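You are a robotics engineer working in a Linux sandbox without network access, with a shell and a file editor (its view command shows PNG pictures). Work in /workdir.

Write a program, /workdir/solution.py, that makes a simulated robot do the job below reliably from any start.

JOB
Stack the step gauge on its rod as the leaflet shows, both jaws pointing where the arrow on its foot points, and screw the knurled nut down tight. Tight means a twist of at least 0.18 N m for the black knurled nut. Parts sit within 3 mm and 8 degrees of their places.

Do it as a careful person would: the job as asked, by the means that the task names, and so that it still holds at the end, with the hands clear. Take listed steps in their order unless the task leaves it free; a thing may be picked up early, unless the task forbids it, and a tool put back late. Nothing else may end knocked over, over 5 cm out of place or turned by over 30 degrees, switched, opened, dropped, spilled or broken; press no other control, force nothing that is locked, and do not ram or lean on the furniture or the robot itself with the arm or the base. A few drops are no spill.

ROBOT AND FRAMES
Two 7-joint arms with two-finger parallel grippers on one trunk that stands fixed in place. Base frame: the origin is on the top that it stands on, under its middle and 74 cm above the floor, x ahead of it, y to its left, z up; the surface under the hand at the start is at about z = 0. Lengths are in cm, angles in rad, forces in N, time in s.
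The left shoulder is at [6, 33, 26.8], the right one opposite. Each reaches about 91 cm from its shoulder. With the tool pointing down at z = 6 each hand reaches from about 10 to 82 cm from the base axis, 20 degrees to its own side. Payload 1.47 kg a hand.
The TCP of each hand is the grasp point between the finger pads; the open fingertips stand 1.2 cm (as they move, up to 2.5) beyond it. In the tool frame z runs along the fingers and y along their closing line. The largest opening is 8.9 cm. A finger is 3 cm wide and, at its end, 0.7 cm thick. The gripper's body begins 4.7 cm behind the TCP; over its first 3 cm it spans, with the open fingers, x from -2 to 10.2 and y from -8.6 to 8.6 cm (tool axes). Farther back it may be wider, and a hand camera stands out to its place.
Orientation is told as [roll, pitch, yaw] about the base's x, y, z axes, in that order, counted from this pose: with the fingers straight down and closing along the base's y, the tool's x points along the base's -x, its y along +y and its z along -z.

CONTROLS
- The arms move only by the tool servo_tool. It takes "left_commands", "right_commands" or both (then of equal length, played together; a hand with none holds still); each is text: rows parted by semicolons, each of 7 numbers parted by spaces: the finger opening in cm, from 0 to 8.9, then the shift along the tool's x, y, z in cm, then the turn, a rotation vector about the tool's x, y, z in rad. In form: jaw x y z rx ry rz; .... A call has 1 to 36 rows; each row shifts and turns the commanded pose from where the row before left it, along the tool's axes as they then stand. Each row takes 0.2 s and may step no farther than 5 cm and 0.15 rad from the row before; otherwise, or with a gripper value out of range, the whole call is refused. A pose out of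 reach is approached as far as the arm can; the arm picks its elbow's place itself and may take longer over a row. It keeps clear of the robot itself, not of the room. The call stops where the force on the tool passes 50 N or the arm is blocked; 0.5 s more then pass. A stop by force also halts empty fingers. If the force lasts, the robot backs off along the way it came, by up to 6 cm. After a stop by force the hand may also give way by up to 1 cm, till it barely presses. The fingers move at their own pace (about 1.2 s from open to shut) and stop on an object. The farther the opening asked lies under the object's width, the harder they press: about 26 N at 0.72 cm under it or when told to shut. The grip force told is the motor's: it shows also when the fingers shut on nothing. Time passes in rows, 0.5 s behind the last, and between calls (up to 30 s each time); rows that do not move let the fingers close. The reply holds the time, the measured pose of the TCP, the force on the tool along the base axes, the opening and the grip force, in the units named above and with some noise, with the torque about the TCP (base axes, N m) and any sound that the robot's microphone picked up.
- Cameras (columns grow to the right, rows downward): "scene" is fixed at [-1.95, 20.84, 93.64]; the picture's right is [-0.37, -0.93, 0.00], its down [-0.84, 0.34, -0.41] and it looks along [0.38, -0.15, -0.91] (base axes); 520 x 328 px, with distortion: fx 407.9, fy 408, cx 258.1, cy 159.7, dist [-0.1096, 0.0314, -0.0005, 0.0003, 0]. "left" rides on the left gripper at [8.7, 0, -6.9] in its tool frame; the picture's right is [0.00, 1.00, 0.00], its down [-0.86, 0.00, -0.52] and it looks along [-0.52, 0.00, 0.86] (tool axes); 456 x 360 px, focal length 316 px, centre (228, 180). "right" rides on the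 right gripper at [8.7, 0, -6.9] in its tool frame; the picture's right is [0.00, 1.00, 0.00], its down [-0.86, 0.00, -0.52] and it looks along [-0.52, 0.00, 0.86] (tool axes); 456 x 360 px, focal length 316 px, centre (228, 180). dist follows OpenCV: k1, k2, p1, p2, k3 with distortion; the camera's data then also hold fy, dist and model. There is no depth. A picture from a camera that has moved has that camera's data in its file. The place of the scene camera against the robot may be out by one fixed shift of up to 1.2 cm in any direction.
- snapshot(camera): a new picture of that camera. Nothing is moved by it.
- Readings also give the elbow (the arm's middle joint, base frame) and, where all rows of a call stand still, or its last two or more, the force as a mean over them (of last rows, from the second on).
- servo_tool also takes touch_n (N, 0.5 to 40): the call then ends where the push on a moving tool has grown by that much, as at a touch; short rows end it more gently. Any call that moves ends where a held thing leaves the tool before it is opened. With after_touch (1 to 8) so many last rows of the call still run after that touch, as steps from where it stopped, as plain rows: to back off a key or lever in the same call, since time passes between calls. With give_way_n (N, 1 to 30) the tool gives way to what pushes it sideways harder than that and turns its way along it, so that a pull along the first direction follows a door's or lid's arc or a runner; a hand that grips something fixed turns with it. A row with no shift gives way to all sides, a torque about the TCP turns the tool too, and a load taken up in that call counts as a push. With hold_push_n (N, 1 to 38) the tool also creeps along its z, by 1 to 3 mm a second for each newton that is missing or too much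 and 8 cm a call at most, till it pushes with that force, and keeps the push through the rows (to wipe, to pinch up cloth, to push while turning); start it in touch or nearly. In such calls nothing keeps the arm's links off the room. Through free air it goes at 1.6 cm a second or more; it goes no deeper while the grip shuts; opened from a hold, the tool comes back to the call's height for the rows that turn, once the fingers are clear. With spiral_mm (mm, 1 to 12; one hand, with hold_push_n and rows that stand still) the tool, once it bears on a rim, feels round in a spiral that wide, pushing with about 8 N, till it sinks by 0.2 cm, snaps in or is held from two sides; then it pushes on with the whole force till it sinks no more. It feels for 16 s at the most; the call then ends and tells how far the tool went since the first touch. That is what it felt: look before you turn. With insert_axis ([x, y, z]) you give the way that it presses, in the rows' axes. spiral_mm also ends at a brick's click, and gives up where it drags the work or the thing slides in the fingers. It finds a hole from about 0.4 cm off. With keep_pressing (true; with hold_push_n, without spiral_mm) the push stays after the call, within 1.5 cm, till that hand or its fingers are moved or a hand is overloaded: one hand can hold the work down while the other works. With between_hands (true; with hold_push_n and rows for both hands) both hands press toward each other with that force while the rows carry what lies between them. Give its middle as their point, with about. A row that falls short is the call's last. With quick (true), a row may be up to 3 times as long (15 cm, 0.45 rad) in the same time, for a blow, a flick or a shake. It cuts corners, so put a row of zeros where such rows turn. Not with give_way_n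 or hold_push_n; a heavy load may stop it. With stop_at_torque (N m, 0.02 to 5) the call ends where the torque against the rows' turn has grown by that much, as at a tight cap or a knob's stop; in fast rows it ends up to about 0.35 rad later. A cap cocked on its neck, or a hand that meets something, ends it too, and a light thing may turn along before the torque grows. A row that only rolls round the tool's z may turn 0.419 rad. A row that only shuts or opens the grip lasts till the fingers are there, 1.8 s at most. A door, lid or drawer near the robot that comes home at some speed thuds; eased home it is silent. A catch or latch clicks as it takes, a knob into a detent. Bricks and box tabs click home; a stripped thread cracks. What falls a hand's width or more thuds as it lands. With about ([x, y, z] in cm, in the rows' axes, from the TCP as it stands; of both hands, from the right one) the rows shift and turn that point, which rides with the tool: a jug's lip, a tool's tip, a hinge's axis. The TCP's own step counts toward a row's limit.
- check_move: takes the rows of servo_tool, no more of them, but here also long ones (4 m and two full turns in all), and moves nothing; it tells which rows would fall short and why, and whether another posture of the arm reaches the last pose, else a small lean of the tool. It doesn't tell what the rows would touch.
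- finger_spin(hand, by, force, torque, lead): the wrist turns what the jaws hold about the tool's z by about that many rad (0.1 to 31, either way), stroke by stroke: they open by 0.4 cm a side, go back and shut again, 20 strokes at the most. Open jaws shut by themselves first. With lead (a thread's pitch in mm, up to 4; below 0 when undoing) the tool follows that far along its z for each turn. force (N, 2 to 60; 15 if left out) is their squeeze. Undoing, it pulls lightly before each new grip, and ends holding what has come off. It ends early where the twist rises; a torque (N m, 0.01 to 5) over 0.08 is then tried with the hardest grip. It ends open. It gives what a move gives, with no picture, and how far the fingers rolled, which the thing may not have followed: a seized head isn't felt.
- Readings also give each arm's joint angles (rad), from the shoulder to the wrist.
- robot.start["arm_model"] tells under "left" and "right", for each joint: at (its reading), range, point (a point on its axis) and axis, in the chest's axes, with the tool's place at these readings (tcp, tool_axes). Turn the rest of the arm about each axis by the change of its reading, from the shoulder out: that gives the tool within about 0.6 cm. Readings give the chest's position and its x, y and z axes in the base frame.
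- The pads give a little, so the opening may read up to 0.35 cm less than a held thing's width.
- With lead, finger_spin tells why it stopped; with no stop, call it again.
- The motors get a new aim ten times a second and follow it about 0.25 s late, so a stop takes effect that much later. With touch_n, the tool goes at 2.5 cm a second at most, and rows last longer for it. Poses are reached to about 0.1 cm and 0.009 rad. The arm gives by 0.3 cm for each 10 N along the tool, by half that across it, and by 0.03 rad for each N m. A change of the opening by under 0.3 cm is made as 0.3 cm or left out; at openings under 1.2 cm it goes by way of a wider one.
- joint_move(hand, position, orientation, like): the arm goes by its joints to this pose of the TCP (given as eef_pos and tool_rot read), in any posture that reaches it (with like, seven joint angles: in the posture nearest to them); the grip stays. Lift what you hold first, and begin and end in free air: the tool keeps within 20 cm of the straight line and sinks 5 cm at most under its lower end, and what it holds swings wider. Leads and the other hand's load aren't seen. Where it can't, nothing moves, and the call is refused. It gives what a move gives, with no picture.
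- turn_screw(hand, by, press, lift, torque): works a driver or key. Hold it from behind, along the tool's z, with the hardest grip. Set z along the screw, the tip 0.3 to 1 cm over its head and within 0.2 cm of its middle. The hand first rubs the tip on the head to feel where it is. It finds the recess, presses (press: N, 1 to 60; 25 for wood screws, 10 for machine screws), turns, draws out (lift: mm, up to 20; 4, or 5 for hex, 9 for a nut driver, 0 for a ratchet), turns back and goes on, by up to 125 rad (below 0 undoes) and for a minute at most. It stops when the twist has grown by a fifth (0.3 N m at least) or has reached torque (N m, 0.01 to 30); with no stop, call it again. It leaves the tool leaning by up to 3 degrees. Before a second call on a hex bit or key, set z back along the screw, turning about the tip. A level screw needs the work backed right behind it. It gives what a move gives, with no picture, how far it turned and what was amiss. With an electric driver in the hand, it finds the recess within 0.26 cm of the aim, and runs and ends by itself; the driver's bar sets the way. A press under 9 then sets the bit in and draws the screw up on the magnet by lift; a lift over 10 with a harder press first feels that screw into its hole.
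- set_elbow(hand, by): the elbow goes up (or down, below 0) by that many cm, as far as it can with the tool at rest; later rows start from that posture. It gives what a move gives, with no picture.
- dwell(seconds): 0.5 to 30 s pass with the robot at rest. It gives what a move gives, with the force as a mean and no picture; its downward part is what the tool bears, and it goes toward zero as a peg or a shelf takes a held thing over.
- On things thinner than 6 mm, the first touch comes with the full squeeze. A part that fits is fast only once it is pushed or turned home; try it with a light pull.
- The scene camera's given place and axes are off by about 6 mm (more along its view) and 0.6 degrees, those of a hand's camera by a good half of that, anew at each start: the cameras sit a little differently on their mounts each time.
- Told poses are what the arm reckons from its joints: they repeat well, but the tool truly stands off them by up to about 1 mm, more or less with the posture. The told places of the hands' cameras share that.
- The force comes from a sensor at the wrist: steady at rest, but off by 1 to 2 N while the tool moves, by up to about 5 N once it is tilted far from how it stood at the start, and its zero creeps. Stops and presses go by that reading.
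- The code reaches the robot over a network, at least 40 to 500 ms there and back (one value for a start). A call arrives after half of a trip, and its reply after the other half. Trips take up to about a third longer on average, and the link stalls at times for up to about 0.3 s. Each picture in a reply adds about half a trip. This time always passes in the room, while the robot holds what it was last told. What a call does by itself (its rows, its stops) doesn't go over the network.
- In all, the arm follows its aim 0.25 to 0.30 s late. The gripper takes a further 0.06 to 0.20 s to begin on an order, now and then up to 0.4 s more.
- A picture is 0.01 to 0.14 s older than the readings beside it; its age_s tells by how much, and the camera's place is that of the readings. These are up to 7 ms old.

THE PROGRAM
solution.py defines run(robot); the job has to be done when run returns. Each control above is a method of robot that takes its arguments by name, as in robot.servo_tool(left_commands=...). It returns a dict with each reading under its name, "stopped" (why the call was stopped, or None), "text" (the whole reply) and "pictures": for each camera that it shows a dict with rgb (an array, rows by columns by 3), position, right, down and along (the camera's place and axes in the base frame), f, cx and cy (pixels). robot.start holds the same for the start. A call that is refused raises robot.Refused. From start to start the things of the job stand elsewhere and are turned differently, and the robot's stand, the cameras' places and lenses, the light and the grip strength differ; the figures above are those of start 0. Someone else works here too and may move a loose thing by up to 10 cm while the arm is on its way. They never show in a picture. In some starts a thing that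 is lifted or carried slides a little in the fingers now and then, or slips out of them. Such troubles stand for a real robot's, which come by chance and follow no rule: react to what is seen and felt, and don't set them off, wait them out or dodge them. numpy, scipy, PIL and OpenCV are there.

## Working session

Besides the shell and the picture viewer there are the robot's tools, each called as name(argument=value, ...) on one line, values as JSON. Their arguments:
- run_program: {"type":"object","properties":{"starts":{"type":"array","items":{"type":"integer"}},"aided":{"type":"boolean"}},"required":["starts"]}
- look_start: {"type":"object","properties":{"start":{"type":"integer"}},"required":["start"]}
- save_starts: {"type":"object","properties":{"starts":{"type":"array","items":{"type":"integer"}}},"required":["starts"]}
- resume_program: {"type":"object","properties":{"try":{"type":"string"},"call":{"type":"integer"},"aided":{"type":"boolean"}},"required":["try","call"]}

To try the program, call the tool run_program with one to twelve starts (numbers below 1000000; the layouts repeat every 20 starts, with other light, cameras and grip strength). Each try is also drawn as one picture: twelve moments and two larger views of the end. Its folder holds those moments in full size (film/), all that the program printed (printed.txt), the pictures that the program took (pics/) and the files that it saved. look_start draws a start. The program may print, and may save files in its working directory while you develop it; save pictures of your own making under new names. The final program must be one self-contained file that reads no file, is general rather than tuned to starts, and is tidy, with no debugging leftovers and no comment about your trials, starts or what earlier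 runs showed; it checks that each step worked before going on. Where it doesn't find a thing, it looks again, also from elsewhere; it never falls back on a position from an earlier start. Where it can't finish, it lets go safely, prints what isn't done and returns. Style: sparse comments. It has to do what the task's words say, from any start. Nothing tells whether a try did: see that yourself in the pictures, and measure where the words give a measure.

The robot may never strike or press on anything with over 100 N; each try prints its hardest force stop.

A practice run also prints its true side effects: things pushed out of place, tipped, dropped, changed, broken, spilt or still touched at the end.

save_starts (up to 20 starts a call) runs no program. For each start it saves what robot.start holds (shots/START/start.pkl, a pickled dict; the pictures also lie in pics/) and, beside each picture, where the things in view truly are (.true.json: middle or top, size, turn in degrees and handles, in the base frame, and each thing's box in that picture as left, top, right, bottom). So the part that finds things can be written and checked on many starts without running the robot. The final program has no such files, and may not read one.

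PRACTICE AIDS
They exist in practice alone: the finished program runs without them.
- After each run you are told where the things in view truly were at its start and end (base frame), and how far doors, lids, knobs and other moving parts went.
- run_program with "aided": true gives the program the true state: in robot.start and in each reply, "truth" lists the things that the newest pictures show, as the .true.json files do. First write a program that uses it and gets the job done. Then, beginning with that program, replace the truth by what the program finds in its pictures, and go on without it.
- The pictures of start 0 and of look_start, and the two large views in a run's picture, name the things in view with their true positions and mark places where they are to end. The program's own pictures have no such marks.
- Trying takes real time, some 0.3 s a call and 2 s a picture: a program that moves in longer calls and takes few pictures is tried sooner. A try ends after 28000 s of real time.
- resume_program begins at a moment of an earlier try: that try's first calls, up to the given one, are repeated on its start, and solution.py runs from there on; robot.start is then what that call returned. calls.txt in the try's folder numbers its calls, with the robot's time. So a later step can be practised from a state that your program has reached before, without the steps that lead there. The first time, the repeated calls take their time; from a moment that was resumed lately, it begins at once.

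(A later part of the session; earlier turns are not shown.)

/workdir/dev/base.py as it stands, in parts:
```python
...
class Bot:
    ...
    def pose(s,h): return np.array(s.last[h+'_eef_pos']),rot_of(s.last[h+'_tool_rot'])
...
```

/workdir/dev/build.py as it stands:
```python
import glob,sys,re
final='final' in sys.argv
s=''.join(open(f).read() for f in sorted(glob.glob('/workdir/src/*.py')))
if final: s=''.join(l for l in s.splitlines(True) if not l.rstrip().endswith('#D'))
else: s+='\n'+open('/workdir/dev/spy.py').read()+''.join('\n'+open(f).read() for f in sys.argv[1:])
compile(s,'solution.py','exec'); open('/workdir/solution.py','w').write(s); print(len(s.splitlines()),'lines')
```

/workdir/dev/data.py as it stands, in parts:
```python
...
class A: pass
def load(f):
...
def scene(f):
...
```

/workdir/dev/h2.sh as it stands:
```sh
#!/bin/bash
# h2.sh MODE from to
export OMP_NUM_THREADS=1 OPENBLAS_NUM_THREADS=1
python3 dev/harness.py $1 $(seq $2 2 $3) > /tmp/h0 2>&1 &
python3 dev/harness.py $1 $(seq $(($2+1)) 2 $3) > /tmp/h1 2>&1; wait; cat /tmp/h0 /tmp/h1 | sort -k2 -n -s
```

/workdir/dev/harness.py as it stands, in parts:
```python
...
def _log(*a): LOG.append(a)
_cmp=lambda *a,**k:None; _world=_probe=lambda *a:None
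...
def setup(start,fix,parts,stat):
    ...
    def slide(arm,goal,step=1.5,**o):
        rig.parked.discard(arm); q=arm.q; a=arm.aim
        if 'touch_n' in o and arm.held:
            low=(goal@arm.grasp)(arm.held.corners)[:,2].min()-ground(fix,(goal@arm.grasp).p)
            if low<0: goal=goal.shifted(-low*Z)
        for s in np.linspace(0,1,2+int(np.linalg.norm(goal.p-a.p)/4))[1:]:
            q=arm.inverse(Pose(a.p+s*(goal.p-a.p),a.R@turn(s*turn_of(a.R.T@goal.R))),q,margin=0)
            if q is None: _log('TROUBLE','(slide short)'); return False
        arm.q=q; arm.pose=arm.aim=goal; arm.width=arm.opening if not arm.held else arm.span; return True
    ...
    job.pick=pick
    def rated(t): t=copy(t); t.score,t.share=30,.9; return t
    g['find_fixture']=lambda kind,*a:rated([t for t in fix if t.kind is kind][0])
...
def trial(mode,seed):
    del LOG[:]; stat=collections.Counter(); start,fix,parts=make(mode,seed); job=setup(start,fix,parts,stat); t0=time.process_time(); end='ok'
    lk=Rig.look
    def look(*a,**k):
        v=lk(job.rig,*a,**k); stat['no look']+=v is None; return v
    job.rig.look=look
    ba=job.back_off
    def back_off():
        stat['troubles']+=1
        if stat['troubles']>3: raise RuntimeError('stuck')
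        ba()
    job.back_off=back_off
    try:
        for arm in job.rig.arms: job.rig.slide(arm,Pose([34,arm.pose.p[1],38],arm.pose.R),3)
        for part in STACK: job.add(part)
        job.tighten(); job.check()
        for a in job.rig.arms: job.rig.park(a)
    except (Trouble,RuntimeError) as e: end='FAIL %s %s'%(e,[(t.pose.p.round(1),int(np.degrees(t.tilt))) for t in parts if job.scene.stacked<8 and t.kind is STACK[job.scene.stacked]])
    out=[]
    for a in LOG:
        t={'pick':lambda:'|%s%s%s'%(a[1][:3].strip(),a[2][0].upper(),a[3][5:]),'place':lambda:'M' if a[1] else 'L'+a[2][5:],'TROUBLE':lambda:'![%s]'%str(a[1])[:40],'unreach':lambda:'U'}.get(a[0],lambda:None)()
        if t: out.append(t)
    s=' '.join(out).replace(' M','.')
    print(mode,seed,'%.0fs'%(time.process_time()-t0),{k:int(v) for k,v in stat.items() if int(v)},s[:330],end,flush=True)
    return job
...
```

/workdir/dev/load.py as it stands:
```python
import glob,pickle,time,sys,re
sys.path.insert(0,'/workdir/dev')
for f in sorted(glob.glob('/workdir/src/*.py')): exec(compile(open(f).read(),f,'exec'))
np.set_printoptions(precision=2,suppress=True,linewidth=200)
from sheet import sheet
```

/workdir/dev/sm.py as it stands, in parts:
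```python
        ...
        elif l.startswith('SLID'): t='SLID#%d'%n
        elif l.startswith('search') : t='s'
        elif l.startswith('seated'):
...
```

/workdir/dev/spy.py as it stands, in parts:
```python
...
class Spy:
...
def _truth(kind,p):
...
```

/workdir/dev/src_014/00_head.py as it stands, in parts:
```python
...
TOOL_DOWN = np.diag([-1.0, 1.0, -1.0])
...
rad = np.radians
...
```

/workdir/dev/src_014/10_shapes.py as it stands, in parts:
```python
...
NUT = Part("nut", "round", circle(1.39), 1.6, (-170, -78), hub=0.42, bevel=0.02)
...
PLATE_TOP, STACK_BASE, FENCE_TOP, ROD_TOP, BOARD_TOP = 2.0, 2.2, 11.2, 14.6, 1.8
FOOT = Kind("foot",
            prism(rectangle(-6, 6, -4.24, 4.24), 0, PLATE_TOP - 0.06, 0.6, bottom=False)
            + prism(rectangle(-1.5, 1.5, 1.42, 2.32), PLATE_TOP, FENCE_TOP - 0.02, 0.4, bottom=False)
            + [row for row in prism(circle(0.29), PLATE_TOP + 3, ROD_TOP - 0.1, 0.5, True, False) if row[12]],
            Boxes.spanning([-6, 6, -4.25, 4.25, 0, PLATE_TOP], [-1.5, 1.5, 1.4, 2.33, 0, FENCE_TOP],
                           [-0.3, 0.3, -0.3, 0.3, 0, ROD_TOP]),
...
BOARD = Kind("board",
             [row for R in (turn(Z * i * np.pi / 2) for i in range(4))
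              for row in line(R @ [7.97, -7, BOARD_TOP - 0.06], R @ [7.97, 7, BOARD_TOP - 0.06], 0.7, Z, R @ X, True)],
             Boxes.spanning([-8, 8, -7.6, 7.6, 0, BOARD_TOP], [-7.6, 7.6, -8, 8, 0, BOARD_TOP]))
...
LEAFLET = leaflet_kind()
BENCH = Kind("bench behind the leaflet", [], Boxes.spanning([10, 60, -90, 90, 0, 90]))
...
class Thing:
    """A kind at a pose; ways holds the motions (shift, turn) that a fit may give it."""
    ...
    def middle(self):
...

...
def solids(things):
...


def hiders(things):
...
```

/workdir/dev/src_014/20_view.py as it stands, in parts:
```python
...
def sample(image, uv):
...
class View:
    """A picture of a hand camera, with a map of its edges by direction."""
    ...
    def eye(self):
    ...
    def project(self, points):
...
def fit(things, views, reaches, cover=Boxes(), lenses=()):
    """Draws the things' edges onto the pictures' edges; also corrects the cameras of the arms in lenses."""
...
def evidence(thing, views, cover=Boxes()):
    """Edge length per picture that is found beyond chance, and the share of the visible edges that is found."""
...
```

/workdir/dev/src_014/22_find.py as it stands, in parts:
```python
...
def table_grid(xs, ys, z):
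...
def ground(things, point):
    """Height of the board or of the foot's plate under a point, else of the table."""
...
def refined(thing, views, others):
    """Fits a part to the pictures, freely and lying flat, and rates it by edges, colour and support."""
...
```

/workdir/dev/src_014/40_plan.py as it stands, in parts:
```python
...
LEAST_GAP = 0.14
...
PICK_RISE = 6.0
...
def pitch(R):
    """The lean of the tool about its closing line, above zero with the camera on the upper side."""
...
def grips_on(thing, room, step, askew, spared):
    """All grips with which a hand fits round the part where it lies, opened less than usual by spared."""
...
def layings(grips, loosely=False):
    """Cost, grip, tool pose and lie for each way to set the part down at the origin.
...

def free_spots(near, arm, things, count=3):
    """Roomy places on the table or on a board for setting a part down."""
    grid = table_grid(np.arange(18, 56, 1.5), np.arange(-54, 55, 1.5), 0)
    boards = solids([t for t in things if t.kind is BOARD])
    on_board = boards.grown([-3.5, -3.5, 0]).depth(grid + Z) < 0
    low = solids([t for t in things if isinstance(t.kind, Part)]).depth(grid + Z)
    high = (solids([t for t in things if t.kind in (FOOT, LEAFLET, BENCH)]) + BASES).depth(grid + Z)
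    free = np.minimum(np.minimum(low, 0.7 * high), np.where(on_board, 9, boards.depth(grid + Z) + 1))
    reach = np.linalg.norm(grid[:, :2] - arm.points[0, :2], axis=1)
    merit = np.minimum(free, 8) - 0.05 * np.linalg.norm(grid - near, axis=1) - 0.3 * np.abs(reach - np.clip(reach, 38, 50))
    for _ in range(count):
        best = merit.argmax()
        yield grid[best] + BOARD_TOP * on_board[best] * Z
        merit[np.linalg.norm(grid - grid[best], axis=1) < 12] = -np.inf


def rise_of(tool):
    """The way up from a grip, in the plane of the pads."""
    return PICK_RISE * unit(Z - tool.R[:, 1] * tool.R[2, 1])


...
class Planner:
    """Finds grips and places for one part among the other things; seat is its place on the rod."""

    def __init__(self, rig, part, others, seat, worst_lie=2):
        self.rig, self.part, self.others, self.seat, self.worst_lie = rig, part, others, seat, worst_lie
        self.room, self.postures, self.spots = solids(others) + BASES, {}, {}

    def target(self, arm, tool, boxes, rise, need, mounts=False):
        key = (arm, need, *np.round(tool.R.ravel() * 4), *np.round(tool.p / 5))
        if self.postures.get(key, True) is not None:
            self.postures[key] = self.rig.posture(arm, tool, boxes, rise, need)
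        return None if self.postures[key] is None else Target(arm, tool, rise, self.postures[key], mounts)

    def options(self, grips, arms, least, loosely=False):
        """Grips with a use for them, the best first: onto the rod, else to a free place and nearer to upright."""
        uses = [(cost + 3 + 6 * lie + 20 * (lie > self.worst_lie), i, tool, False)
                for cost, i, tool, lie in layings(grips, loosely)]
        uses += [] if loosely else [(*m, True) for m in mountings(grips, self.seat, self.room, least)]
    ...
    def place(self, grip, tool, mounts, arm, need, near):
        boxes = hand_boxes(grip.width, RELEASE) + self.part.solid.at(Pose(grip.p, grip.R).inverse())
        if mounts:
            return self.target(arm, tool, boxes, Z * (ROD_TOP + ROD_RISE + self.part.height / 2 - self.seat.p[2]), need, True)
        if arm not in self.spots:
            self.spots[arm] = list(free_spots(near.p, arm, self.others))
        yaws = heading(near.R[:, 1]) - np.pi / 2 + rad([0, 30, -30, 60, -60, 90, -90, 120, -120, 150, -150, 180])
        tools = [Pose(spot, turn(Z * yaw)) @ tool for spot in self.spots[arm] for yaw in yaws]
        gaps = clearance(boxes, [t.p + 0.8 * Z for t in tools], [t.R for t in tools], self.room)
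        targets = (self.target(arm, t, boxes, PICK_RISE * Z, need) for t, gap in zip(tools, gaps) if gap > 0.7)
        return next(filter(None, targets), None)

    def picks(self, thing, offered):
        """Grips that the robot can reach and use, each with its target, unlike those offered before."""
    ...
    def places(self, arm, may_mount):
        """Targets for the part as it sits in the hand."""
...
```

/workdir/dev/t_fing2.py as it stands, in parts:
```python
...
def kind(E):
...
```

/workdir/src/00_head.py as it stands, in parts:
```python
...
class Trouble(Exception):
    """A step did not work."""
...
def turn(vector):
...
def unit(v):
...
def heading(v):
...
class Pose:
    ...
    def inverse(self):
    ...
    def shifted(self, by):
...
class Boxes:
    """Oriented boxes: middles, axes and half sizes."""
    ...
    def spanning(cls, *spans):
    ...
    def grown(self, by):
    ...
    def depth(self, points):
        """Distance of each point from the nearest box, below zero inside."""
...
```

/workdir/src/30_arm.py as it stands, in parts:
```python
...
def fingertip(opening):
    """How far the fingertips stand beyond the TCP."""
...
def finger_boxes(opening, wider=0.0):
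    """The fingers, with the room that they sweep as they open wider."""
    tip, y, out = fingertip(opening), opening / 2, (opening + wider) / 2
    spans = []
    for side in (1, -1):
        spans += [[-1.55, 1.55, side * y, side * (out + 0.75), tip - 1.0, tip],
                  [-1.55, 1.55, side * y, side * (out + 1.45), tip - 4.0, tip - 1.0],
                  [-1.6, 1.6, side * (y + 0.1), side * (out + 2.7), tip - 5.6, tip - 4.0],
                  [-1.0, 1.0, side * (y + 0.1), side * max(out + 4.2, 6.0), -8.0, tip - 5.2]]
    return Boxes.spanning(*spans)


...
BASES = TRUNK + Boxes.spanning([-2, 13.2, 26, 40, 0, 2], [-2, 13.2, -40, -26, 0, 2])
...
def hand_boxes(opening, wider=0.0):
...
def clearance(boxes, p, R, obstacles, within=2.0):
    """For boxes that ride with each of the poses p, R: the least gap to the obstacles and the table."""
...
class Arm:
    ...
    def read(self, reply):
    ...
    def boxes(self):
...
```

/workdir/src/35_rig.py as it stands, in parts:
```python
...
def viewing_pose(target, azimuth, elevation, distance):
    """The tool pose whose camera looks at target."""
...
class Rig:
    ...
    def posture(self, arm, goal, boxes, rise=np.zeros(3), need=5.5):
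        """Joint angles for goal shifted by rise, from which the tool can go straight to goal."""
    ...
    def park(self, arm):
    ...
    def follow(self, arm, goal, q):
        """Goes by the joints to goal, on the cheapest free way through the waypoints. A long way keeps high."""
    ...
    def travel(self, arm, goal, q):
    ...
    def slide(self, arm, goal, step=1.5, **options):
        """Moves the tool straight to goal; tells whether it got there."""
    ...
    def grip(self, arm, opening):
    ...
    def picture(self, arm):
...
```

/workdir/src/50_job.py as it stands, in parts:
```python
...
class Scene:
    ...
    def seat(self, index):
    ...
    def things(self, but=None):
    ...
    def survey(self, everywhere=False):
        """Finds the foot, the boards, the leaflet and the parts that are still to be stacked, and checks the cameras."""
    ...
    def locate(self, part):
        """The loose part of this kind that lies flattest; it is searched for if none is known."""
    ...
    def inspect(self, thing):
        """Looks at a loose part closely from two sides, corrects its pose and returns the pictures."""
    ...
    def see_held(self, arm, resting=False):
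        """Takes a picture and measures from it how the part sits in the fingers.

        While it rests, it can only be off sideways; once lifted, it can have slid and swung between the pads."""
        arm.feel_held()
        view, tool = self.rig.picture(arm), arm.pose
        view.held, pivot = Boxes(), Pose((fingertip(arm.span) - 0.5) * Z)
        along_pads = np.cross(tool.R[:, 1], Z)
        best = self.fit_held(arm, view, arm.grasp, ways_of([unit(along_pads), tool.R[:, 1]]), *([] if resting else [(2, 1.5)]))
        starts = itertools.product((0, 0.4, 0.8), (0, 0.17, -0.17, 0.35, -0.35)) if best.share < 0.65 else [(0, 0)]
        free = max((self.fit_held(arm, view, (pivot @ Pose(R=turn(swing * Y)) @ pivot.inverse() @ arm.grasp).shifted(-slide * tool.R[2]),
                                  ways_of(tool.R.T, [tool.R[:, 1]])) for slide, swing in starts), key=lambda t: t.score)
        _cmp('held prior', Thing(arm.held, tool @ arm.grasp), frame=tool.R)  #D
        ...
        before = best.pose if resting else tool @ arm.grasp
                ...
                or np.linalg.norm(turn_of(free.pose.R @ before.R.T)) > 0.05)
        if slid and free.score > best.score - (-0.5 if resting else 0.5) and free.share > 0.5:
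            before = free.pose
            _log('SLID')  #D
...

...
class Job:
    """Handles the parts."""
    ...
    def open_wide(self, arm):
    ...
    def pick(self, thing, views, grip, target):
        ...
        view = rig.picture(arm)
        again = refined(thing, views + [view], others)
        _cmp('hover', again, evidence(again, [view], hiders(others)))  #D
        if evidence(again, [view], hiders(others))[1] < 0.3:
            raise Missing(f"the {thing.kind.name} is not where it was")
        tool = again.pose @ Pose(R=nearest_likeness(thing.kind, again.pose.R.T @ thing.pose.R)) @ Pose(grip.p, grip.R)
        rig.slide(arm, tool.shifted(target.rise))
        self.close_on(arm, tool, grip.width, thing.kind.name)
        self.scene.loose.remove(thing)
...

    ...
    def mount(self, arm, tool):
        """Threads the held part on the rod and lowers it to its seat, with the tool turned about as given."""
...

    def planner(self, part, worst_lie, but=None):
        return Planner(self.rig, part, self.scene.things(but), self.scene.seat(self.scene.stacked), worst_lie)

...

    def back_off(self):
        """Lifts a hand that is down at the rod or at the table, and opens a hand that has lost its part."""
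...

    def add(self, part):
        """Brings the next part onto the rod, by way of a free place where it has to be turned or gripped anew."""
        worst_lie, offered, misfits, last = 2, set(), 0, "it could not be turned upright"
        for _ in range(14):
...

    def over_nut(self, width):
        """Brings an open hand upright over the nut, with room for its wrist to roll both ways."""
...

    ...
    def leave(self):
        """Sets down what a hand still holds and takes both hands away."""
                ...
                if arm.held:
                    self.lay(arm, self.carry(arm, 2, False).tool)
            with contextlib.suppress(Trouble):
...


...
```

```bash
cd /workdir && cat > dev/exp3.py <<'E'
def run(robot):
    robot=Spy(robot); job=Job(robot); rig=job.rig; L,R=rig.arms
    rig.obstacles=lambda:Boxes.spanning([12,70,-24,48,0,15],[46,80,-14,50,0,27])
    for a in rig.arms: rig.slide(a,Pose([*a.pose.p[:2],38],a.pose.R),3)
    rig.park(L)
    g=Pose([32,0,30],np.array([[0,0,-1.],[-1,0,0],[0,1,0]]).T)
    g=Pose([32,0,30],np.c_[Z,X,Y]); print(np.linalg.det(g.R))
    q=rig.posture(R,g,R.boxes(),need=3); rig.follow(R,g,q)
    out=[]
    for w in (3.2,8.9):
      rig.grip(R,w)
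      for dx in ((1.6,2.4,3.2) if w<4 else (5.2,)):
        t=g([0,dx,0.5]); v=viewing_pose(t,-np.pi/2,rad(88),22)
        q=rig.posture(L,v,L.boxes(),need=3); rig.follow(L,v,q)
        p=robot.snapshot(camera='left')['pictures']['left']; out.append(dict(pic=p,tool=(R.pose.p,R.pose.R),w=R.width,lens=L.lens))
    _pk.dump(out,open('side.pkl','wb'))
E
python3 dev/build.py dev/exp3.py
```

```text
1865 lines
```

run_program(starts=[0])

```text
start 0: the program ran to its end; ended at 23 s after 16 calls; force stops 0; side effects: none; picture: runs/015_start0/film.png
truly, at the start (base frame, cm): step gauge foot middle [34.2, 10.4, 7.3], turned -112.0 degrees; tall steel stacking block middle [42.8, 42.4, 1.2], turned -14.0 degrees; measuring jaw middle [42.2, -16.3, 0.5], turned 94.0 degrees; white ceramic stacking block middle [33.7, 36.4, 2.8], turned -25.0 degrees; grey carbide stacking block middle [43.6, 25.3, 2.3], turned 70.0 degrees; measuring jaw middle [26.8, -10.4, 2.3], turned -85.0 degrees; short steel stacking block middle [39.5, 32.5, 2.6], turned -138.0 degrees; blue thrust collar middle [31.5, -7.3, 2.3], turned 97.0 degrees; black knurled nut middle [33.0, -19.4, 2.6], turned -156.0 degrees; grey step gauge board middle [37.2, 30.3, 0.9], turned -77.0 degrees; beige step gauge board middle [31.5, -12.5, 0.9], turned -85.0 degrees; step gauge leaflet middle [59.0, 9.9, 13.3], turned -88.0 degrees
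truly, at the end (base frame, cm): step gauge foot middle [34.2, 10.4, 7.3], turned -112.0 degrees; tall steel stacking block middle [42.8, 42.4, 1.2], turned -14.0 degrees; measuring jaw middle [42.2, -16.3, 0.5], turned 94.0 degrees; white ceramic stacking block middle [33.7, 36.4, 2.8], turned -25.0 degrees; grey carbide stacking block middle [43.6, 25.3, 2.3], turned 70.0 degrees; measuring jaw middle [26.8, -10.4, 2.3], turned -85.0 degrees; short steel stacking block middle [39.5, 32.5, 2.6], turned -138.0 degrees; blue thrust collar middle [31.5, -7.3, 2.3], turned 97.0 degrees; black knurled nut middle [33.0, -19.4, 2.6], turned -156.0 degrees; beige step gauge board middle [31.5, -12.5, 0.9], turned -85.0 degrees; step gauge leaflet middle [59.0, 9.9, 13.3], turned -88.0 degrees; grey step gauge board middle [37.2, 30.3, 0.9], turned -77.0 degrees
1.0
solution.py:992: UserWarning: Gimbal lock detected. Setting third angle to zero since it is not possible to uniquely determine all angles.
  return self.run_route(arm, [arm.q] + legs, goal)
```

```bash
cd /workdir && export OMP_NUM_THREADS=1 && cat > /tmp/t6.py <<'E'
exec(open('/workdir/dev/data.py').read())
D=pickle.load(open('runs/015_start0/side.pkl','rb')); ims=[]
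for d in (D[1],D[3]):
    a=A(); a.lens=d['lens']; a.pose=Pose(); a.width=8.9; a.held=None; v=View(d['pic'],a); T=Pose(*d['tool']); w=d['w']
    print(w,fingertip(w),T.inverse()(v.eye.p))
    ys=w/2+np.arange(-1,4,.01); zs=fingertip(w)+np.arange(1,-7,-.01)
    P=np.array([[(1.0,y,z) for y in ys] for z in zs]); im=sample(np.ascontiguousarray(d['pic']['rgb'][...,::-1]),v.project(T(P)))
    im=np.uint8(255*(im/255)**.5)
    for k in range(0,800,100): im[k,::3]=(0,0,255)
    for k in range(0,500,100): im[::3,k]=(0,0,255)
    ims.append(im)
cv2.imwrite('v/a.png',np.concatenate(ims,1))
E
python3 /tmp/t6.py
```

```text
3.2 2.465272678794342 [22.3   2.48  0.97]
8.89 1.2151129592437817 [22.33  5.2   1.02]
```

View /workdir/v/a.png

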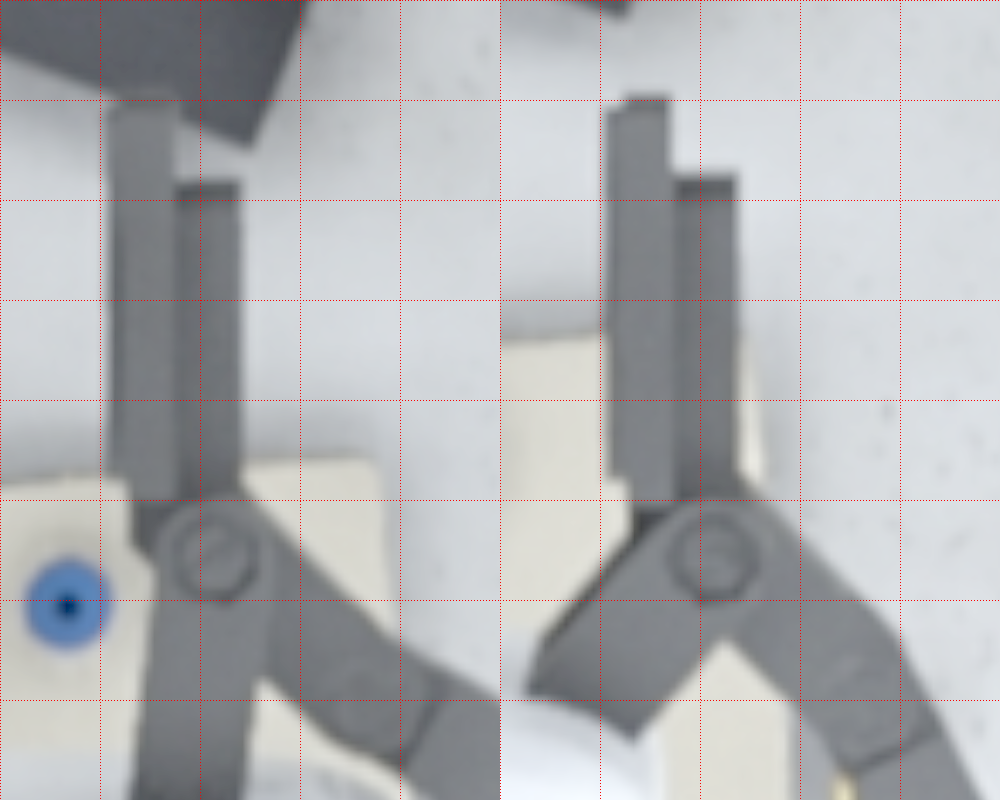

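```bash
cd /workdir && python3 - <<'E'
p='src/30_arm.py'; s=open(p).read()
s=s.replace('''        spans += [[-1.55, 1.55, side * y, side * (out + 0.75), tip - 1.0, tip],
                  [-1.55, 1.55, side * y, side * (out + 1.45), tip - 4.0, tip - 1.0],''','''        spans += [[-1.55, 1.55, side * y, side * (out + 0.72), tip - 4.0, tip],
                  [-1.0, 1.0, side * y, side * (out + 1.37), tip - 4.0, tip - 0.8],''')
open(p,'w').write(s)
p='dev/harness.py'; s=open(p).read()
s=s.replace("stat['troubles']>3","stat['troubles']>1")
open(p,'w').write(s)
E
time dev/h2.sh drop 0 35 | sed "s/'way.*'t follow': [0-9]*//"
```

```text
drop 0 6s {} |30L20. |jawR-0. |20L60. |10L-0. |jawR-10 L60 |jawR-0. |15R60. |colR0. |nutL10. ok
drop 1 12s {, 'unreach': 2} |30L20. |jawL-0 L0 |jawL30 L-20 |jawL-0. |20L20. |10R-0. |jawL60 L-10 |jawL-0. |15R-0. |colR-0. U. U. |nutR-10 L60 |nutR0. ok
drop 2 9s {} |30L20. |jawR-0. |20R20. |10L-0. |jawR0. |15L-0. |colR-10 L60 |colR-0. |nutR-10 L60 |nutL10. ok
drop 3 7s {} |30R60. |jawR-0 L0 |jawR-0. |20L60. |10R-0. |jawR-0. |15R-10 L60 |15R-0. |colL-10 L60 |colL0. |nutL0. ok
drop 4 15s {} |30L20. |jawR-0. |20R-30 L60 |20R20. |10R60 L-10 |10R-0. |jawR-0. |15L-10. |colL0. |nutR-10. ok
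drop 5 6s {} |30R-30 L60 |30R20. |jawR-0. |20R20. |10L60 L-10 |10L-0. |jawL-10 L60 |jawL-0. |15L-0. |colR0. |nutR0. ok
drop 6 9s {} |30L60. |jawL-0. |20R20. |10R10. |jawR-0. |15R60. |colL-0. |nutR-0. ok
drop 7 7s {} |30R60. |jawL-0. |20R20. |10R-0. |jawL50 L-10 |jawL0. |15L-10 L60 |15L0. |colR0. |nutL0. ok
drop 8 10s {} |30L60. |jawR-0 L0 |jawR-0. |20L20. |10L-10. |jawR-0. |15R-0. |colR-0. |nutR50 L-20 |nutR0. ok
drop 9 11s {} |30R20. |jawR-0. |20L20. |10R-0. |jawR-10 L60 |jawR0. |15R-0. |colR-20. |nutL10. ok
drop 10 8s {} |30R60. |jawR-0. |20L20. |10L-0. |jawR10. |15L60. |colR40 L-10 |colR-0. |nutL60. ok
drop 11 9s {} |30L20. |jawL-0. |20L60. |10R10. |jawR-0 L60 |jawR-0. |15L-0. |colL0. |nutL60. ok
drop 12 12s {} |30L20. |jawL-0. |20R20. |10R-0. |jawL40 L-10 |jawL-0. |15R0. |colR-0. |nutR0. ok
drop 13 10s {} |30R-30 L60 |30R20. |jawR-0. |20L20. |10R-0. |jawL60 L-10 |jawL-0. |15L50 L-20 |15L-0. |colL10. |nutR0. ok
drop 14 51s {, 'troubles': 2} |30L20. |jawL-0. |20L20. ![no grip on the 10 mm carbide block was f] ![no grip on the 10 mm carbide block was f] FAIL stuck [(array([ 18.5, -35.8,   2.3]), 0)]
drop 15 9s {} |30R20. |jawL-0. |20R-0. |10L-0. |jawL60 L-10 |jawL-0. |15R-0. |colR-0. |nutL-10 L60 |nutL0. ok
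drop 16 6s {} |30L30. |jawR-0. |20R20. |10L-10 L60 |10L-0. |jawR-0. |15R-0. |colR-0. |nutL0. ok
drop 17 7s {} |30L20. |jawR60 L-10 |jawR-0. |20L20. |10R-10 L60 |10R-0. |jawR60 L-10 |jawR-0. |15R-0. |colL-0. |nutL0. ok
drop 18 5s {} |30L20. |jawR-0. |20R60. |10L-0. |jawR-0. |15L-0. |colR0. |nutR0. ok
drop 19 12s {, 'unreach': 1} |30L-20 L60 |30L30. |jawR-0. |20R20. |10R-0. |jawL60 L-10 |jawL-0. |15R60. U |colL-0. |nutR-0 L0 |nutR-10 L60 |nutR0. ok
drop 20 9s {} |30L60. |jawL0. |20R60. |10L-0. |jawL10 L10 |jawL0. |15L-0. |colR0. |nutR60. ok
drop 21 7s {} |30R20. |jawR-0. |20L20. |10R60 L-10 |10R-0. |jawR-10. |15L-0. |colR0. |nutL50 L-30 |nutL-10 L60 |nutL-0. ok
drop 22 20s {} |30R10 L10 |30L20. |jawL-0 L60 |jawL-0. |20L-30 L60 |20L0. |10L60 L-10 |10L0. |jawR60 L-10 |jawR-0. |15R-0. |colL-0. |nutR0. ok
drop 23 9s {} |30R20. |jawL60 L-10 |jawL-0. |20L20. |10R-0. |jawL60 L-10 ![(slide short)] |jawL0. |15R60. |colR-10 L60 |colR0. |nutL-10 L60 |nutL0. ok
drop 24 9s {} |30L20. |jawR-0. |20L60. |10L-10 L60 |10L0. |jawR10 L10 |jawR-0. |15R60. |colR-0. |nutL10 L10 |nutL60. ok
drop 25 8s {} |30R20. |jawR-0. |20R60. |10R60 L-10 |10R-0. |jawR0. |15R0. |colR10. |nutR60. ok
drop 26 9s {} |30L20. |jawR-10 L60 |jawL-0. |20L20. |10R-10. |jawR-10 L60 |jawR-0. |15R-0. |colR0. |nutL10 L0 |nutL60. ok
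drop 27 52s {, 'unreach': 4, 'troubles': 2} |30R-30 L60 |30R20. |jawR-0. |20L20. |10L-0 L60 |10L0. |jawR-10 U |jawR-20 U ![no grip on the jaw was found] |jawR-10 U |jawR-20 U ![no grip on the jaw was found] FAIL stuck [(array([20.8, 37.7,  0.5]), 0)]
drop 28 6s {} |30R20. |jawL-0. |20R-0 L0 |20R60. |10L-0. |jawR-10 L60 |jawR-0. |15R0. |colR0. |nutL-0. ok
drop 29 15s {} |30R20. |jawL-0. |20L30. |10L60 L-10 |10L0. |jawL60 L-10 |jawL-0. |15R20. |colR-0. |nutR60 L-20 |nutR0 L0 |nutR0 L0 |nutR0 L0 |nutR0 L0 |nutR0 L0 |nutR0 L0 |nutR0 L0 |nutR0 L0 |nutR0 L0 |nutR0 L0 |nutR0 L0 |nutR0 L0 |nutR0 L0 FAIL the nut could not be stacked: it could not be turned upright [(array([ 45. , -31.5,   1.4]), 90)]
drop 30 25s {} |30L20. |jawL-10 L-10 |jawL-0. |20L60. |10R-0. |jawL-0. |15L60. |colR-0. |nutR-30. ok
drop 31 6s {} |30R60. |jawR-0. |20R60. |10R-0. |jawR-0. |15R-0. |colR-10 L60 |colR-0. |nutL-0. ok
drop 32 14s {} |30L20. |jawR-0. |20R-20 L50 |20R20. |10L-10. |jawL-20 L-20 |jawL0. |15R-30. |colL-0. |nutL-10 L60 |nutL-0. ok
drop 33 8s {} |30L20. |jawR-0. |20L20. |10R-0. |jawR-10 L-10 |jawL-0. |15R50 L-30 |15R-0. |colL0 L60 |colL-0. |nutL0. ok
drop 34 7s {} |30L60. |jawR0. |20R20. |10R60 L-10 |10R-0. |jawR-0. |15L-0. |colR-0. |nutL20. ok
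drop 35 6s {} |30R20. |jawR0. |20L20. |10R-10. |jawR-0. |15L-0. |colL0. |nutL60. ok
real	3m51.091s
user	7m11.370s
sys	0m2.673s
```

```bash
cd /workdir && export OMP_NUM_THREADS=1 OPENBLAS_NUM_THREADS=1 && cat > /tmp/t7.py <<'E'
import sys; A=sys.argv[1:]; sys.argv=['x']
exec(open('/tmp/t1.py').read())
ol=Job.lay
def lay(s,arm,tool):
    g=arm.grasp; ol(s,arm,tool); t=s.scene.loose[-1]
    if t.kind is NUT: print('laid',t.pose.p,t.pose.R[2],'in hand',(tool@g).R[2],np.degrees(t.tilt))
Job.lay=lay
trial('drop',29)
E
python3 /tmp/t7.py | head -5
```

```text
laid [ 45.   -31.5    1.38] [-0.35  0.94  0.  ] in hand [-0.34  0.92 -0.17] 89.99999999999997
laid [ 45.   -31.5    1.38] [-0.35  0.94 -0.  ] in hand [-0.35  0.94  0.  ] 90.00000000000036
laid [ 45.   -31.5    1.38] [-0.35  0.94 -0.  ] in hand [-0.35  0.94  0.  ] 90.00000000000036
laid [ 45.   -31.5    1.38] [-0.35  0.94 -0.  ] in hand [-0.35  0.94  0.  ] 90.00000000000036
laid [ 45.   -31.5    1.38] [-0.35  0.94 -0.  ] in hand [-0.35  0.94  0.  ] 90.00000000000036
```

```bash
cd /workdir && export OMP_NUM_THREADS=1 OPENBLAS_NUM_THREADS=1 && cat > /tmp/t7.py <<'E'
import sys; A=sys.argv[1:]; sys.argv=['x']
exec(open('/tmp/t1.py').read())
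job=trial('drop',29); sc=job.scene; t=sc.locate(NUT); pl=job.planner(NUT,0,t)
print([(u.kind.name,u.pose.p) for u in sc.fixtures])
g=grips_on(t,pl.room,.3,False,0); lean=np.degrees(pitch(t.pose.R@g.R)).round(); print(collections.Counter(zip(g.width,lean)))
print(collections.Counter((g.width[i],lean[i],round(np.degrees(pitch(tool.R))),int(lie)) for c,i,tool,lie in layings(g) if lie!=1))
for k,(i,tool,m,arm,need) in enumerate(pl.options(g,job.rig.arms[::-1],LEAST_GAP)):
    if k%10==0: print(lean[i],round(np.degrees(pitch(tool.R))),m,arm.name,need,end=' | ')
    if k>100: break
E
python3 /tmp/t7.py | cut -c1-1500
```

```text
drop 29 15s {'way': 2101, 'jumps': 186, 'carry': 402, 't follow': 3} |30R20. |jawL-0. |20L30. |10L60 L-10 |10L0. |jawL60 L-10 |jawL-0. |15R20. |colR-0. |nutR60 L-20 |nutR0 L0 |nutR0 L0 |nutR0 L0 |nutR0 L0 |nutR0 L0 |nutR0 L0 |nutR0 L0 |nutR0 L0 |nutR0 L0 |nutR0 L0 |nutR0 L0 |nutR0 L0 |nutR0 L0 FAIL the nut could not be stacked: it could not be turned upright [(array([ 45. , -31.5,   1.4]), 90)]
[('foot', array([24.61,  2.97,  0.  ])), ('board', array([29.61, 26.21,  0.  ])), ('board', array([ 29.21, -18.41,   0.  ])), ('leaflet', array([43.33,  2.36,  0.  ])), ('bench behind the leaflet', array([52.97,  1.94,  0.  ]))]
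Counter({(np.float64(1.6), np.float64(-0.0)): 102, (np.float64(1.6), np.float64(10.0)): 84, (np.float64(1.6), np.float64(-10.0)): 84, (np.float64(1.6), np.float64(20.0)): 70, (np.float64(1.6), np.float64(-20.0)): 70, (np.float64(2.78), np.float64(10.0)): 62, (np.float64(2.78), np.float64(-0.0)): 60, (np.float64(1.6), np.float64(30.0)): 58, (np.float64(1.6), np.float64(-30.0)): 58, (np.float64(1.6), np.float64(40.0)): 54, (np.float64(2.78), np.float64(20.0)): 44, (np.float64(2.78), np.float64(-10.0)): 42, (np.float64(1.6), np.float64(50.0)): 42, (np.float64(1.6), np.float64(60.0)): 32, (np.float64(2.78), np.float64(30.0)): 25, (np.float64(2.78), np.float64(-20.0)): 22, (np.float64(2.78), np.float64(60.0)): 18, (np.float64(2.78), np.float64(40.0)): 17, (np.float64(2.78), np.float64(50.0)): 17, (np.float64(2.78), np.float64(-30.0)): 17})
Counter({(np.float64(2.78), np.float64(60.0), -20, 2): 10, (np.float64(2.78), np.float64(50.0), -30, 2): 8, (np.float64(2.78), np.float64(-20.0), 60, 2): 6, (np.float64(2.78), np.float64(60.0), -30, 2): 5, (np.float64(2.78), np.float64(-30.0), 50, 2): 3, (np.float64(2.78), np.float64(-30.0), 60, 2): 1})
0.0 0 False right 5.5 | 0.0 0 False right 5.5 | 0.0 0 False right 5.5 | 10.0 0 False right 5.5 | -0.0 0 False right 5.5 | -0.0 0 False right 5.5 | -10.0 0 False right 5.5 | 10.0 10 False right 5.5 | 10.0 0 False right 5.5 | 0.0 0 False right 5.5 | -10.0 -10 False right 5.5 | 
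```

```bash
cd /workdir && python3 - <<'E'
p='src/40_plan.py'; s=open(p).read()
a=s.index('def free_spots'); b=s.index('def rise_of')
s=s[:a]+'''def openness(points, things):
    """How much room there is around points on the table, and whether each lies well on a board."""
    points = points * [1, 1, 0] + Z
    boards = solids([t for t in things if t.kind is BOARD])
    on_board = boards.grown([-3.5, -3.5, 0]).depth(points) < 0
    low = solids([t for t in things if isinstance(t.kind, Part)]).depth(points)
    high = (solids([t for t in things if t.kind in (FOOT, LEAFLET, BENCH)]) + BASES).depth(points)
    return np.minimum(np.minimum(low, 0.7 * high), np.where(on_board, 9, boards.depth(points) + 1)), on_board


def free_spots(near, arm, things, count=3):
    """Roomy places on the table or on a board for setting a part down."""
    grid = table_grid(np.arange(18, 56, 1.5), np.arange(-54, 55, 1.5), 0)
    free, on_board = openness(grid, things)
    reach = np.linalg.norm(grid[:, :2] - arm.points[0, :2], axis=1)
    merit = np.minimum(free, 8) - 0.05 * np.linalg.norm(grid - near, axis=1) - 0.3 * np.abs(reach - np.clip(reach, 38, 50))
    for _ in range(count):
        best = merit.argmax()
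        yield grid[best] + BOARD_TOP * on_board[best] * Z
        merit[np.linalg.norm(grid - grid[best], axis=1) < 12] = -np.inf


def free_shifts(thing, others):
    """Straight ways along which a part can slide on what it lies on, those that end in the open first."""
    floor = ground(others, thing.middle)
    walls = solids([t for t in others if t.kind is not BOARD or not floor]).grown([0, 0, -0.05]) + BASES
    shifts = np.array([d * turn(Z * a) @ X for d in (3, 5.5, 8) for a in np.arange(24) * np.pi / 12])
    merit = np.minimum(openness(thing.middle + shifts, others)[0], 9) - 0.15 * np.linalg.norm(shifts, axis=1)
    for shift in shifts[np.argsort(-merit)]:
        way = np.linspace(0, 1, 9)[:, None] * shift
        gaps = [solids([Thing(thing.kind, thing.pose.shifted(step + 0.1 * Z))]).gaps(walls).min() for step in way]
        if (min(gaps) > min(gaps[0] - 0.05, 0.5)
                and all(ground(others, thing.middle + step + unit(shift)) >= floor for step in way)):
            yield shift


'''+s[b:]
s=s.replace('''    """Finds grips and places for one part among the other things; seat is its place on the rod."""

    def __init__(self, rig, part, others, seat, worst_lie=2):
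        self.rig, self.part, self.others, self.seat, self.worst_lie = rig, part, others, seat, worst_lie
''','''    """Finds grips and places for one part among the other things; seat is its place on the rod.

    lies tells how the part lay each time that it was set down so far."""

    def __init__(self, rig, part, others, seat, lies):
        self.rig, self.part, self.others, self.seat = rig, part, others, seat
        self.worst_lie = lies[-1] - 1 if lies else 2
        self.spin = 2.0 * (len(lies) - len(set(lies)) + (lies[-1:] == [0]))
''')
s=s.replace("yaws = heading(near.R[:, 1]) - np.pi / 2 + rad(","yaws = heading(near.R[:, 1]) - np.pi / 2 + self.spin + rad(")
s+='''
    def drags(self, thing):
        """Targets for the shut fingers on top of the part, each with a shift that draws it into the open."""
        top, boxes = np.array([*thing.middle[:2], thing.pose(self.part.corners)[:, 2].max()]), hand_boxes(0.0)
        for shift in itertools.islice(free_shifts(thing, self.others), 6):
            for lean, yaw in itertools.product(rad([0, 25, 45, 60]), np.arange(12) * np.pi / 6):
                R = turn(Z * yaw) @ TOOL_DOWN @ turn(lean * Y)
                tool = Pose(top - R @ [-1.4 * (lean > 0), 0, fingertip(0.0)], R)
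                way = tool.p + 0.4 * Z + np.linspace(0, 1, 5)[:, None] * shift
                if clearance(boxes, np.r_[way, way + 3 * Z, way + PICK_RISE * Z], [R] * 15, self.room).min() > 0.6:
                    for arm in self.rig.arms:
                        target = self.target(arm, tool, boxes, PICK_RISE * Z, 4.0)
                        if target and self.rig.posture(arm, tool, boxes, shift, 4.0) is not None:
                            yield target, shift
'''
open(p,'w').write(s)

p='src/50_job.py'; s=open(p).read()
a=s.index('    def planner('); b=s.index('    def back_off')
s=s[:a]+'''    def drag(self, thing, target, shift):
        """Draws a part along with the shut fingertips on its top."""
        rig, arm = self.rig, target.arm
        rig.grip(arm, 0)
        rig.travel(arm, target.tool.shifted(target.rise), target.q)
        if rig.slide(arm, target.tool.shifted(0.6 * Z), 0.5, touch_n=4):
            rig.slide(arm, target.tool.shifted(-0.8 * Z), 0.07, touch_n=3)
        rig.slide(arm, arm.aim.shifted(shift), 0.3, hold_push_n=5, insert_axis=(-arm.aim.R[2]).tolist())
        rig.slide(arm, arm.aim.shifted(target.rise))
        self.open_wide(arm)
        thing.pose = thing.pose.shifted(shift)

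    def planner(self, part, lies, but=None):
        return Planner(self.rig, part, self.scene.things(but), self.scene.seat(self.scene.stacked), lies)

    def fetch(self, part, lies, offered):
        """Picks the part up and returns the arm; where no hand can take it as it lies, draws it into the open."""
        thing = self.scene.locate(part)
        views = self.scene.inspect(thing)
        planner = self.planner(part, lies, thing)
        for grip, target in itertools.islice(planner.picks(thing, offered), 8):
            with contextlib.suppress(Unreachable):
                _log('pick', part.name, target.arm.name, 'lean %.0f' % np.degrees(pitch(target.tool.R)), grip.p, grip.width, grip.span)  #D
                self.pick(thing, views, grip, target)
                return target.arm
        offered.clear()
        for target, shift in itertools.islice(planner.drags(thing), 6):
            with contextlib.suppress(Unreachable):
                _log('drag', target.arm.name, 'lean %.0f' % np.degrees(pitch(target.tool.R)), thing.middle, shift)  #D
                return self.drag(thing, target, shift)
        raise Trouble(f"no grip on the {part.name} was found")

    def carry(self, arm, lies, may_mount):
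        self.scene.see_held(arm)
        for target in itertools.islice(self.planner(arm.held, lies).places(arm, may_mount), 12):
            with contextlib.suppress(Unreachable):
                _log('place', target.mounts, 'lean %.0f' % np.degrees(pitch(target.tool.R)), target.tool.p)  #D
                self.rig.travel(arm, target.tool.shifted(target.rise), target.q)
                return target
        raise Trouble(f"no place for the {arm.held.name} was found")

'''+s[b:]
a=s.index('        worst_lie, offered, misfits, last'); b=s.index('    def over_nut')
s=s[:a]+'''        lies, offered, misfits, troubles = [], set(), 0, []
        for _ in range(14):
            try:
                if self.scene.stale:
                    self.scene.survey()
                arm = next((a for a in self.rig.arms if a.held), None) or self.fetch(part, lies, offered)
                if arm is None:
                    continue
                target = self.carry(arm, lies, misfits < 2)
                if target.mounts:
                    misfits += 1
                    return self.mount(arm, target.tool)
                self.lay(arm, target.tool)
                lies, misfits = lies + [round(self.scene.loose[-1].tilt / (np.pi / 2))], 0
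                offered.clear()
            except Trouble as trouble:
                _log('TROUBLE', trouble)  #D
                self.back_off()
                troubles.append(str(trouble))
                if isinstance(trouble, Lost) or troubles.count(str(trouble)) > 4:
                    raise
                empty = not any(a.held for a in self.rig.arms)
                self.scene.stale |= empty or isinstance(trouble, Missing)
                if empty:
                    lies, misfits = [], 0
        raise Trouble(f"the {part.name} could not be brought onto the rod")

'''+s[b:]
s=s.replace("self.carry(arm, 2, False)","self.carry(arm, [], False)")
s=s.replace('''        again = refined(thing, views + [view], others)
        _cmp('hover', again, evidence(again, [view], hiders(others)))  #D
        if evidence(again, [view], hiders(others))[1] < 0.3:
''','''        again = refined(thing, views + [view], others)
        glimpse = Thing(thing.kind, again.pose)
        fit([glimpse], [view], (4, 3, 2), hiders(others))
        score, share = evidence(glimpse, [view], hiders(others))
        _cmp('hover', again, '%.1f %.2f' % (score, share), glimpse.pose.p - again.pose.p)  #D
        if score < -0.3:
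''')
s=s.replace('''        if slid and free.score > best.score - (-0.5 if resting else 0.5) and free.share > 0.5:
''','''        unmoved = best.score if resting else evidence(Thing(arm.held, before), [view], hiders(self.things()))[0]
        _log('unmoved %.1f' % unmoved)  #D
        if slid and free.score > max(unmoved + 1.0, best.score - 0.5) and free.share > 0.5:
''')
open(p,'w').write(s)

p='dev/harness.py'; s=open(p).read()
s=s.replace("'unreach':lambda:'U'","'unreach':lambda:'U','drag':lambda:'DRAG%s%s'%(a[1][0],a[2][5:])")
s=s.replace("    def rated(t)","""    dr=job.drag
    def drag(thing,target,shift):
        t=min(parts,key=lambda t:np.linalg.norm(t.pose.p-thing.pose.p)); dr(thing,target,shift); t.pose=t.pose.shifted(shift)
    job.drag=drag
    def rated(t)""")
s=s.replace("_log('TROUBLE','(slide short)')","_log('TROUBLE','short %s %s %s'%(sys._getframe(1).f_code.co_name,arm.q.round(1).tolist(),goal.p-a.p))").replace("str(a[1])[:40]","str(a[1])[:90]")
open(p,'w').write(s)
p='dev/sm.py'; s=open(p).read()
s=s.replace("        elif l.startswith('search')","        elif l.startswith('drag'): t='DRAG#%d'%n\n        elif l.startswith('search')")
open(p,'w').write(s)
E
export OMP_NUM_THREADS=1 OPENBLAS_NUM_THREADS=1; (python3 dev/harness.py given 6 0 14; python3 dev/harness.py drop 23 29) > /tmp/h0 2>&1 & python3 dev/harness.py drop 14 27 > /tmp/h1 2>&1; wait; cat /tmp/h0 /tmp/h1 | sed "s/'way.*'t follow': [0-9]*//"
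```

```text
given 6 10s {} |30L20. |jawR0. |20L60. |10L10. |jawR-10. |15L-0. |colR0. |nutR8. ok
given 0 5s {} |30L60. ![short run_down [-0.9, 0.6, 2.2, 2.6, 1.9, -1.0, 1.7] [  0.     0.   -12.95]] |jawR-0. |20L20. |10L-0. |jawR0 L0 |jawR0. |15L-0. |colR0. |nutR0. ok
given 14 29s {, 'unreach': 3} |30L20. |jawL10 L10 |jawL0. |20L60. |10L-0. |jawL31. |15R60 U |15L50 L-10 |15L0. |colL-10 U |colL-10. U. |nutR30. ok
drop 23 8s {} |30R20. |jawL60 L-10 |jawL-0. |20L20. |10R-0. |jawL60 L-10 ![short lay [1.7, 0.3, -2.0, 2.7, 0.5, 0.4, 2.8] [ 0.    0.   -5.04]] |jawL0. |15R60. |colR-10 L60 |colR0. |nutL-10 L60 |nutL0. ok
drop 29 12s {} |30R20. |jawL-0. |20L30. |10L60 L-10 |10L0. |jawL60 L-10 |jawL-0. |15R20. |colR-0. |nutR60 L-20 |nutR0 L0 |nutR0 L0 |nutR60. ok
drop 14 38s {, 'unreach': 2} |30L20. |jawL-0. |20L20. DRAGl45 |10L-0. U. U L0 |10L0. |jawL0. |15R60 L-20 |15R-0. |colL0. |nutR60. ok
drop 27 35s {, 'unreach': 2} |30R-30 L60 |30R20. |jawR-0. |20L20. |10L-0 L60 |10L0. |jawR-10 U |jawR-20 U DRAGl45 |jawL10 L10 |jawL0. |15R-0. |colL60 L0 |colL0. |nutL-0. ok
```

```bash
cd /workdir && cat > dev/exp4.py <<'E'
def run(robot):
    robot=Spy(robot); job=Job(robot); rig=job.rig; sc=job.scene
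    for arm in rig.arms: rig.slide(arm, Pose([34, arm.pose.p[1], 38], arm.pose.R), 3)
    sc.survey()
    for t in list(sc.loose):
        try:
            sc.inspect(t); pl=job.planner(t.kind,[],t)
            for target,shift in itertools.islice(pl.drags(t),6):
                try:
                    g0=np.array(_truth(t.kind,t.middle)['centre']); job.drag(t,target,shift); rig.picture(target.arm); g=_truth(t.kind,t.middle)
                    print(t.kind.name[:8],g0,'t%d'%np.degrees(t.tilt),target.arm.name,'lean %.0f'%np.degrees(pitch(target.tool.R)),shift[:2].round(1),'->',(g['centre']-g0).round(1),g['tilt']); break
                except Unreachable: pass
        except Trouble as e: print(t.kind.name,e)
    job.leave()
E
python3 dev/build.py dev/exp4.py
```

```text
1923 lines
```

run_program(starts=[106,108], aided=true)

```text
start 106: the program ran to its end; ended at 278 s after 106 calls; force stops 0; side effects: none; picture: runs/016_start106/film.png
truly, at the start (base frame, cm): step gauge foot middle [31.6, 7.2, 7.3], turned 25.0 degrees; tall steel stacking block middle [30.9, 23.0, 3.3], turned -165.0 degrees; measuring jaw middle [38.1, -8.1, 2.3], turned 148.0 degrees; white ceramic stacking block middle [18.7, 36.2, 1.2], turned 99.0 degrees; grey carbide stacking block middle [29.5, 28.8, 2.3], turned -23.0 degrees; measuring jaw middle [47.0, -7.8, 0.5], turned -94.0 degrees; short steel stacking block middle [36.6, 28.9, 2.6], turned 72.0 degrees; blue thrust collar middle [43.9, -17.8, 2.3], turned -83.0 degrees; black knurled nut middle [28.4, -20.0, 2.6], turned 75.0 degrees; step gauge leaflet middle [51.7, 19.3, 13.3], turned -93.0 degrees; beige step gauge board middle [36.0, -11.9, 0.9], turned -90.0 degrees; grey step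 gauge board middle [29.3, 30.3, 0.9], turned -86.0 degrees
truly, at the end (base frame, cm): step gauge foot middle [31.6, 7.2, 7.3], turned 25.0 degrees; tall steel stacking block middle [30.9, 23.0, 3.3], turned -165.0 degrees; white ceramic stacking block middle [18.7, 36.2, 1.2], turned 99.0 degrees; grey carbide stacking block middle [29.7, 28.8, 2.3], turned -17.0 degrees; short steel stacking block middle [36.6, 29.0, 2.6], turned 72.0 degrees; grey step gauge board middle [29.3, 30.3, 0.9], turned -86.0 degrees; step gauge leaflet middle [51.7, 19.3, 13.3], turned -93.0 degrees
jaw [38.1 -8.1  2.3] t0 left lean 0 [-2.8 -4.8] -> [ 0.  -0.1  0. ] 0
jaw [47.  -7.8  0.5] t0 left lean 25 [ 3.9 -3.9] -> [ 3.8 -3.8  0. ] 180
10 mm ca [29.5 28.8  2.3] t0 right lean 0 [-1.4  5.3] -> [0.2 0.  0. ] 0
20 mm ceramic block no camera gets near the 20 mm ceramic block
15 mm steel block no camera gets near the 15 mm steel block
30 mm steel block no camera gets near the 30 mm steel block
collar no camera gets near the collar
nut no camera gets near the nut

start 108: the program ran to its end; ended at 218 s after 117 calls; force stops 0; side effects: none; picture: runs/016_start108/film.png
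truly, at the start (base frame, cm): step gauge foot middle [29.4, 2.1, 7.3], turned -132.0 degrees; tall steel stacking block middle [29.7, 28.2, 3.3], turned 13.0 degrees; measuring jaw middle [30.3, -24.1, 2.3], turned -144.0 degrees; white ceramic stacking block middle [21.3, 18.3, 1.9], turned -120.0 degrees; grey carbide stacking block middle [32.0, 34.4, 2.3], turned -57.0 degrees; measuring jaw middle [19.7, -19.1, 1.9], turned 173.0 degrees; short steel stacking block middle [39.6, 23.6, 1.2], turned 62.0 degrees; blue thrust collar middle [29.3, -14.2, 2.3], turned 33.0 degrees; black knurled nut middle [19.0, -25.3, 1.3], turned 87.0 degrees; step gauge leaflet middle [52.1, -3.9, 13.3], turned -97.0 degrees; beige step gauge board middle [28.8, -17.9, 0.9], turned -94.0 degrees; grey step gauge board middle [29.0, 26.7, 0.9], turned -77.0 degrees
truly, at the end (base frame, cm): step gauge foot middle [29.4, 2.1, 7.3], turned -132.0 degrees; measuring jaw middle [19.7, -19.0, 1.9], turned 174.0 degrees; beige step gauge board middle [28.8, -17.9, 0.9], turned -94.0 degrees; yellow polishing cloth middle [5.0, -68.3, 1.9], its own corners [[-0.5, -68.5, 0.1], [5.0, -76.5, 0.1], [10.1, -76.2, 0.5], [3.9, -54.4, 0.1]], 27% lying open; step gauge leaflet middle [52.1, -3.9, 13.3], turned -97.0 degrees
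jaw [ 19.7 -19.1   1.9] t25 left lean 25 [-6.9  4. ] -> [0.  0.1 0. ] 26
jaw no camera gets near the jaw
collar no camera gets near the collar
30 mm steel block no camera gets near the 30 mm steel block
20 mm ceramic block no camera gets near the 20 mm ceramic block
15 mm steel block no camera gets near the 15 mm steel block
10 mm carbide block no camera gets near the 10 mm carbide block
nut no camera gets near the nut
```

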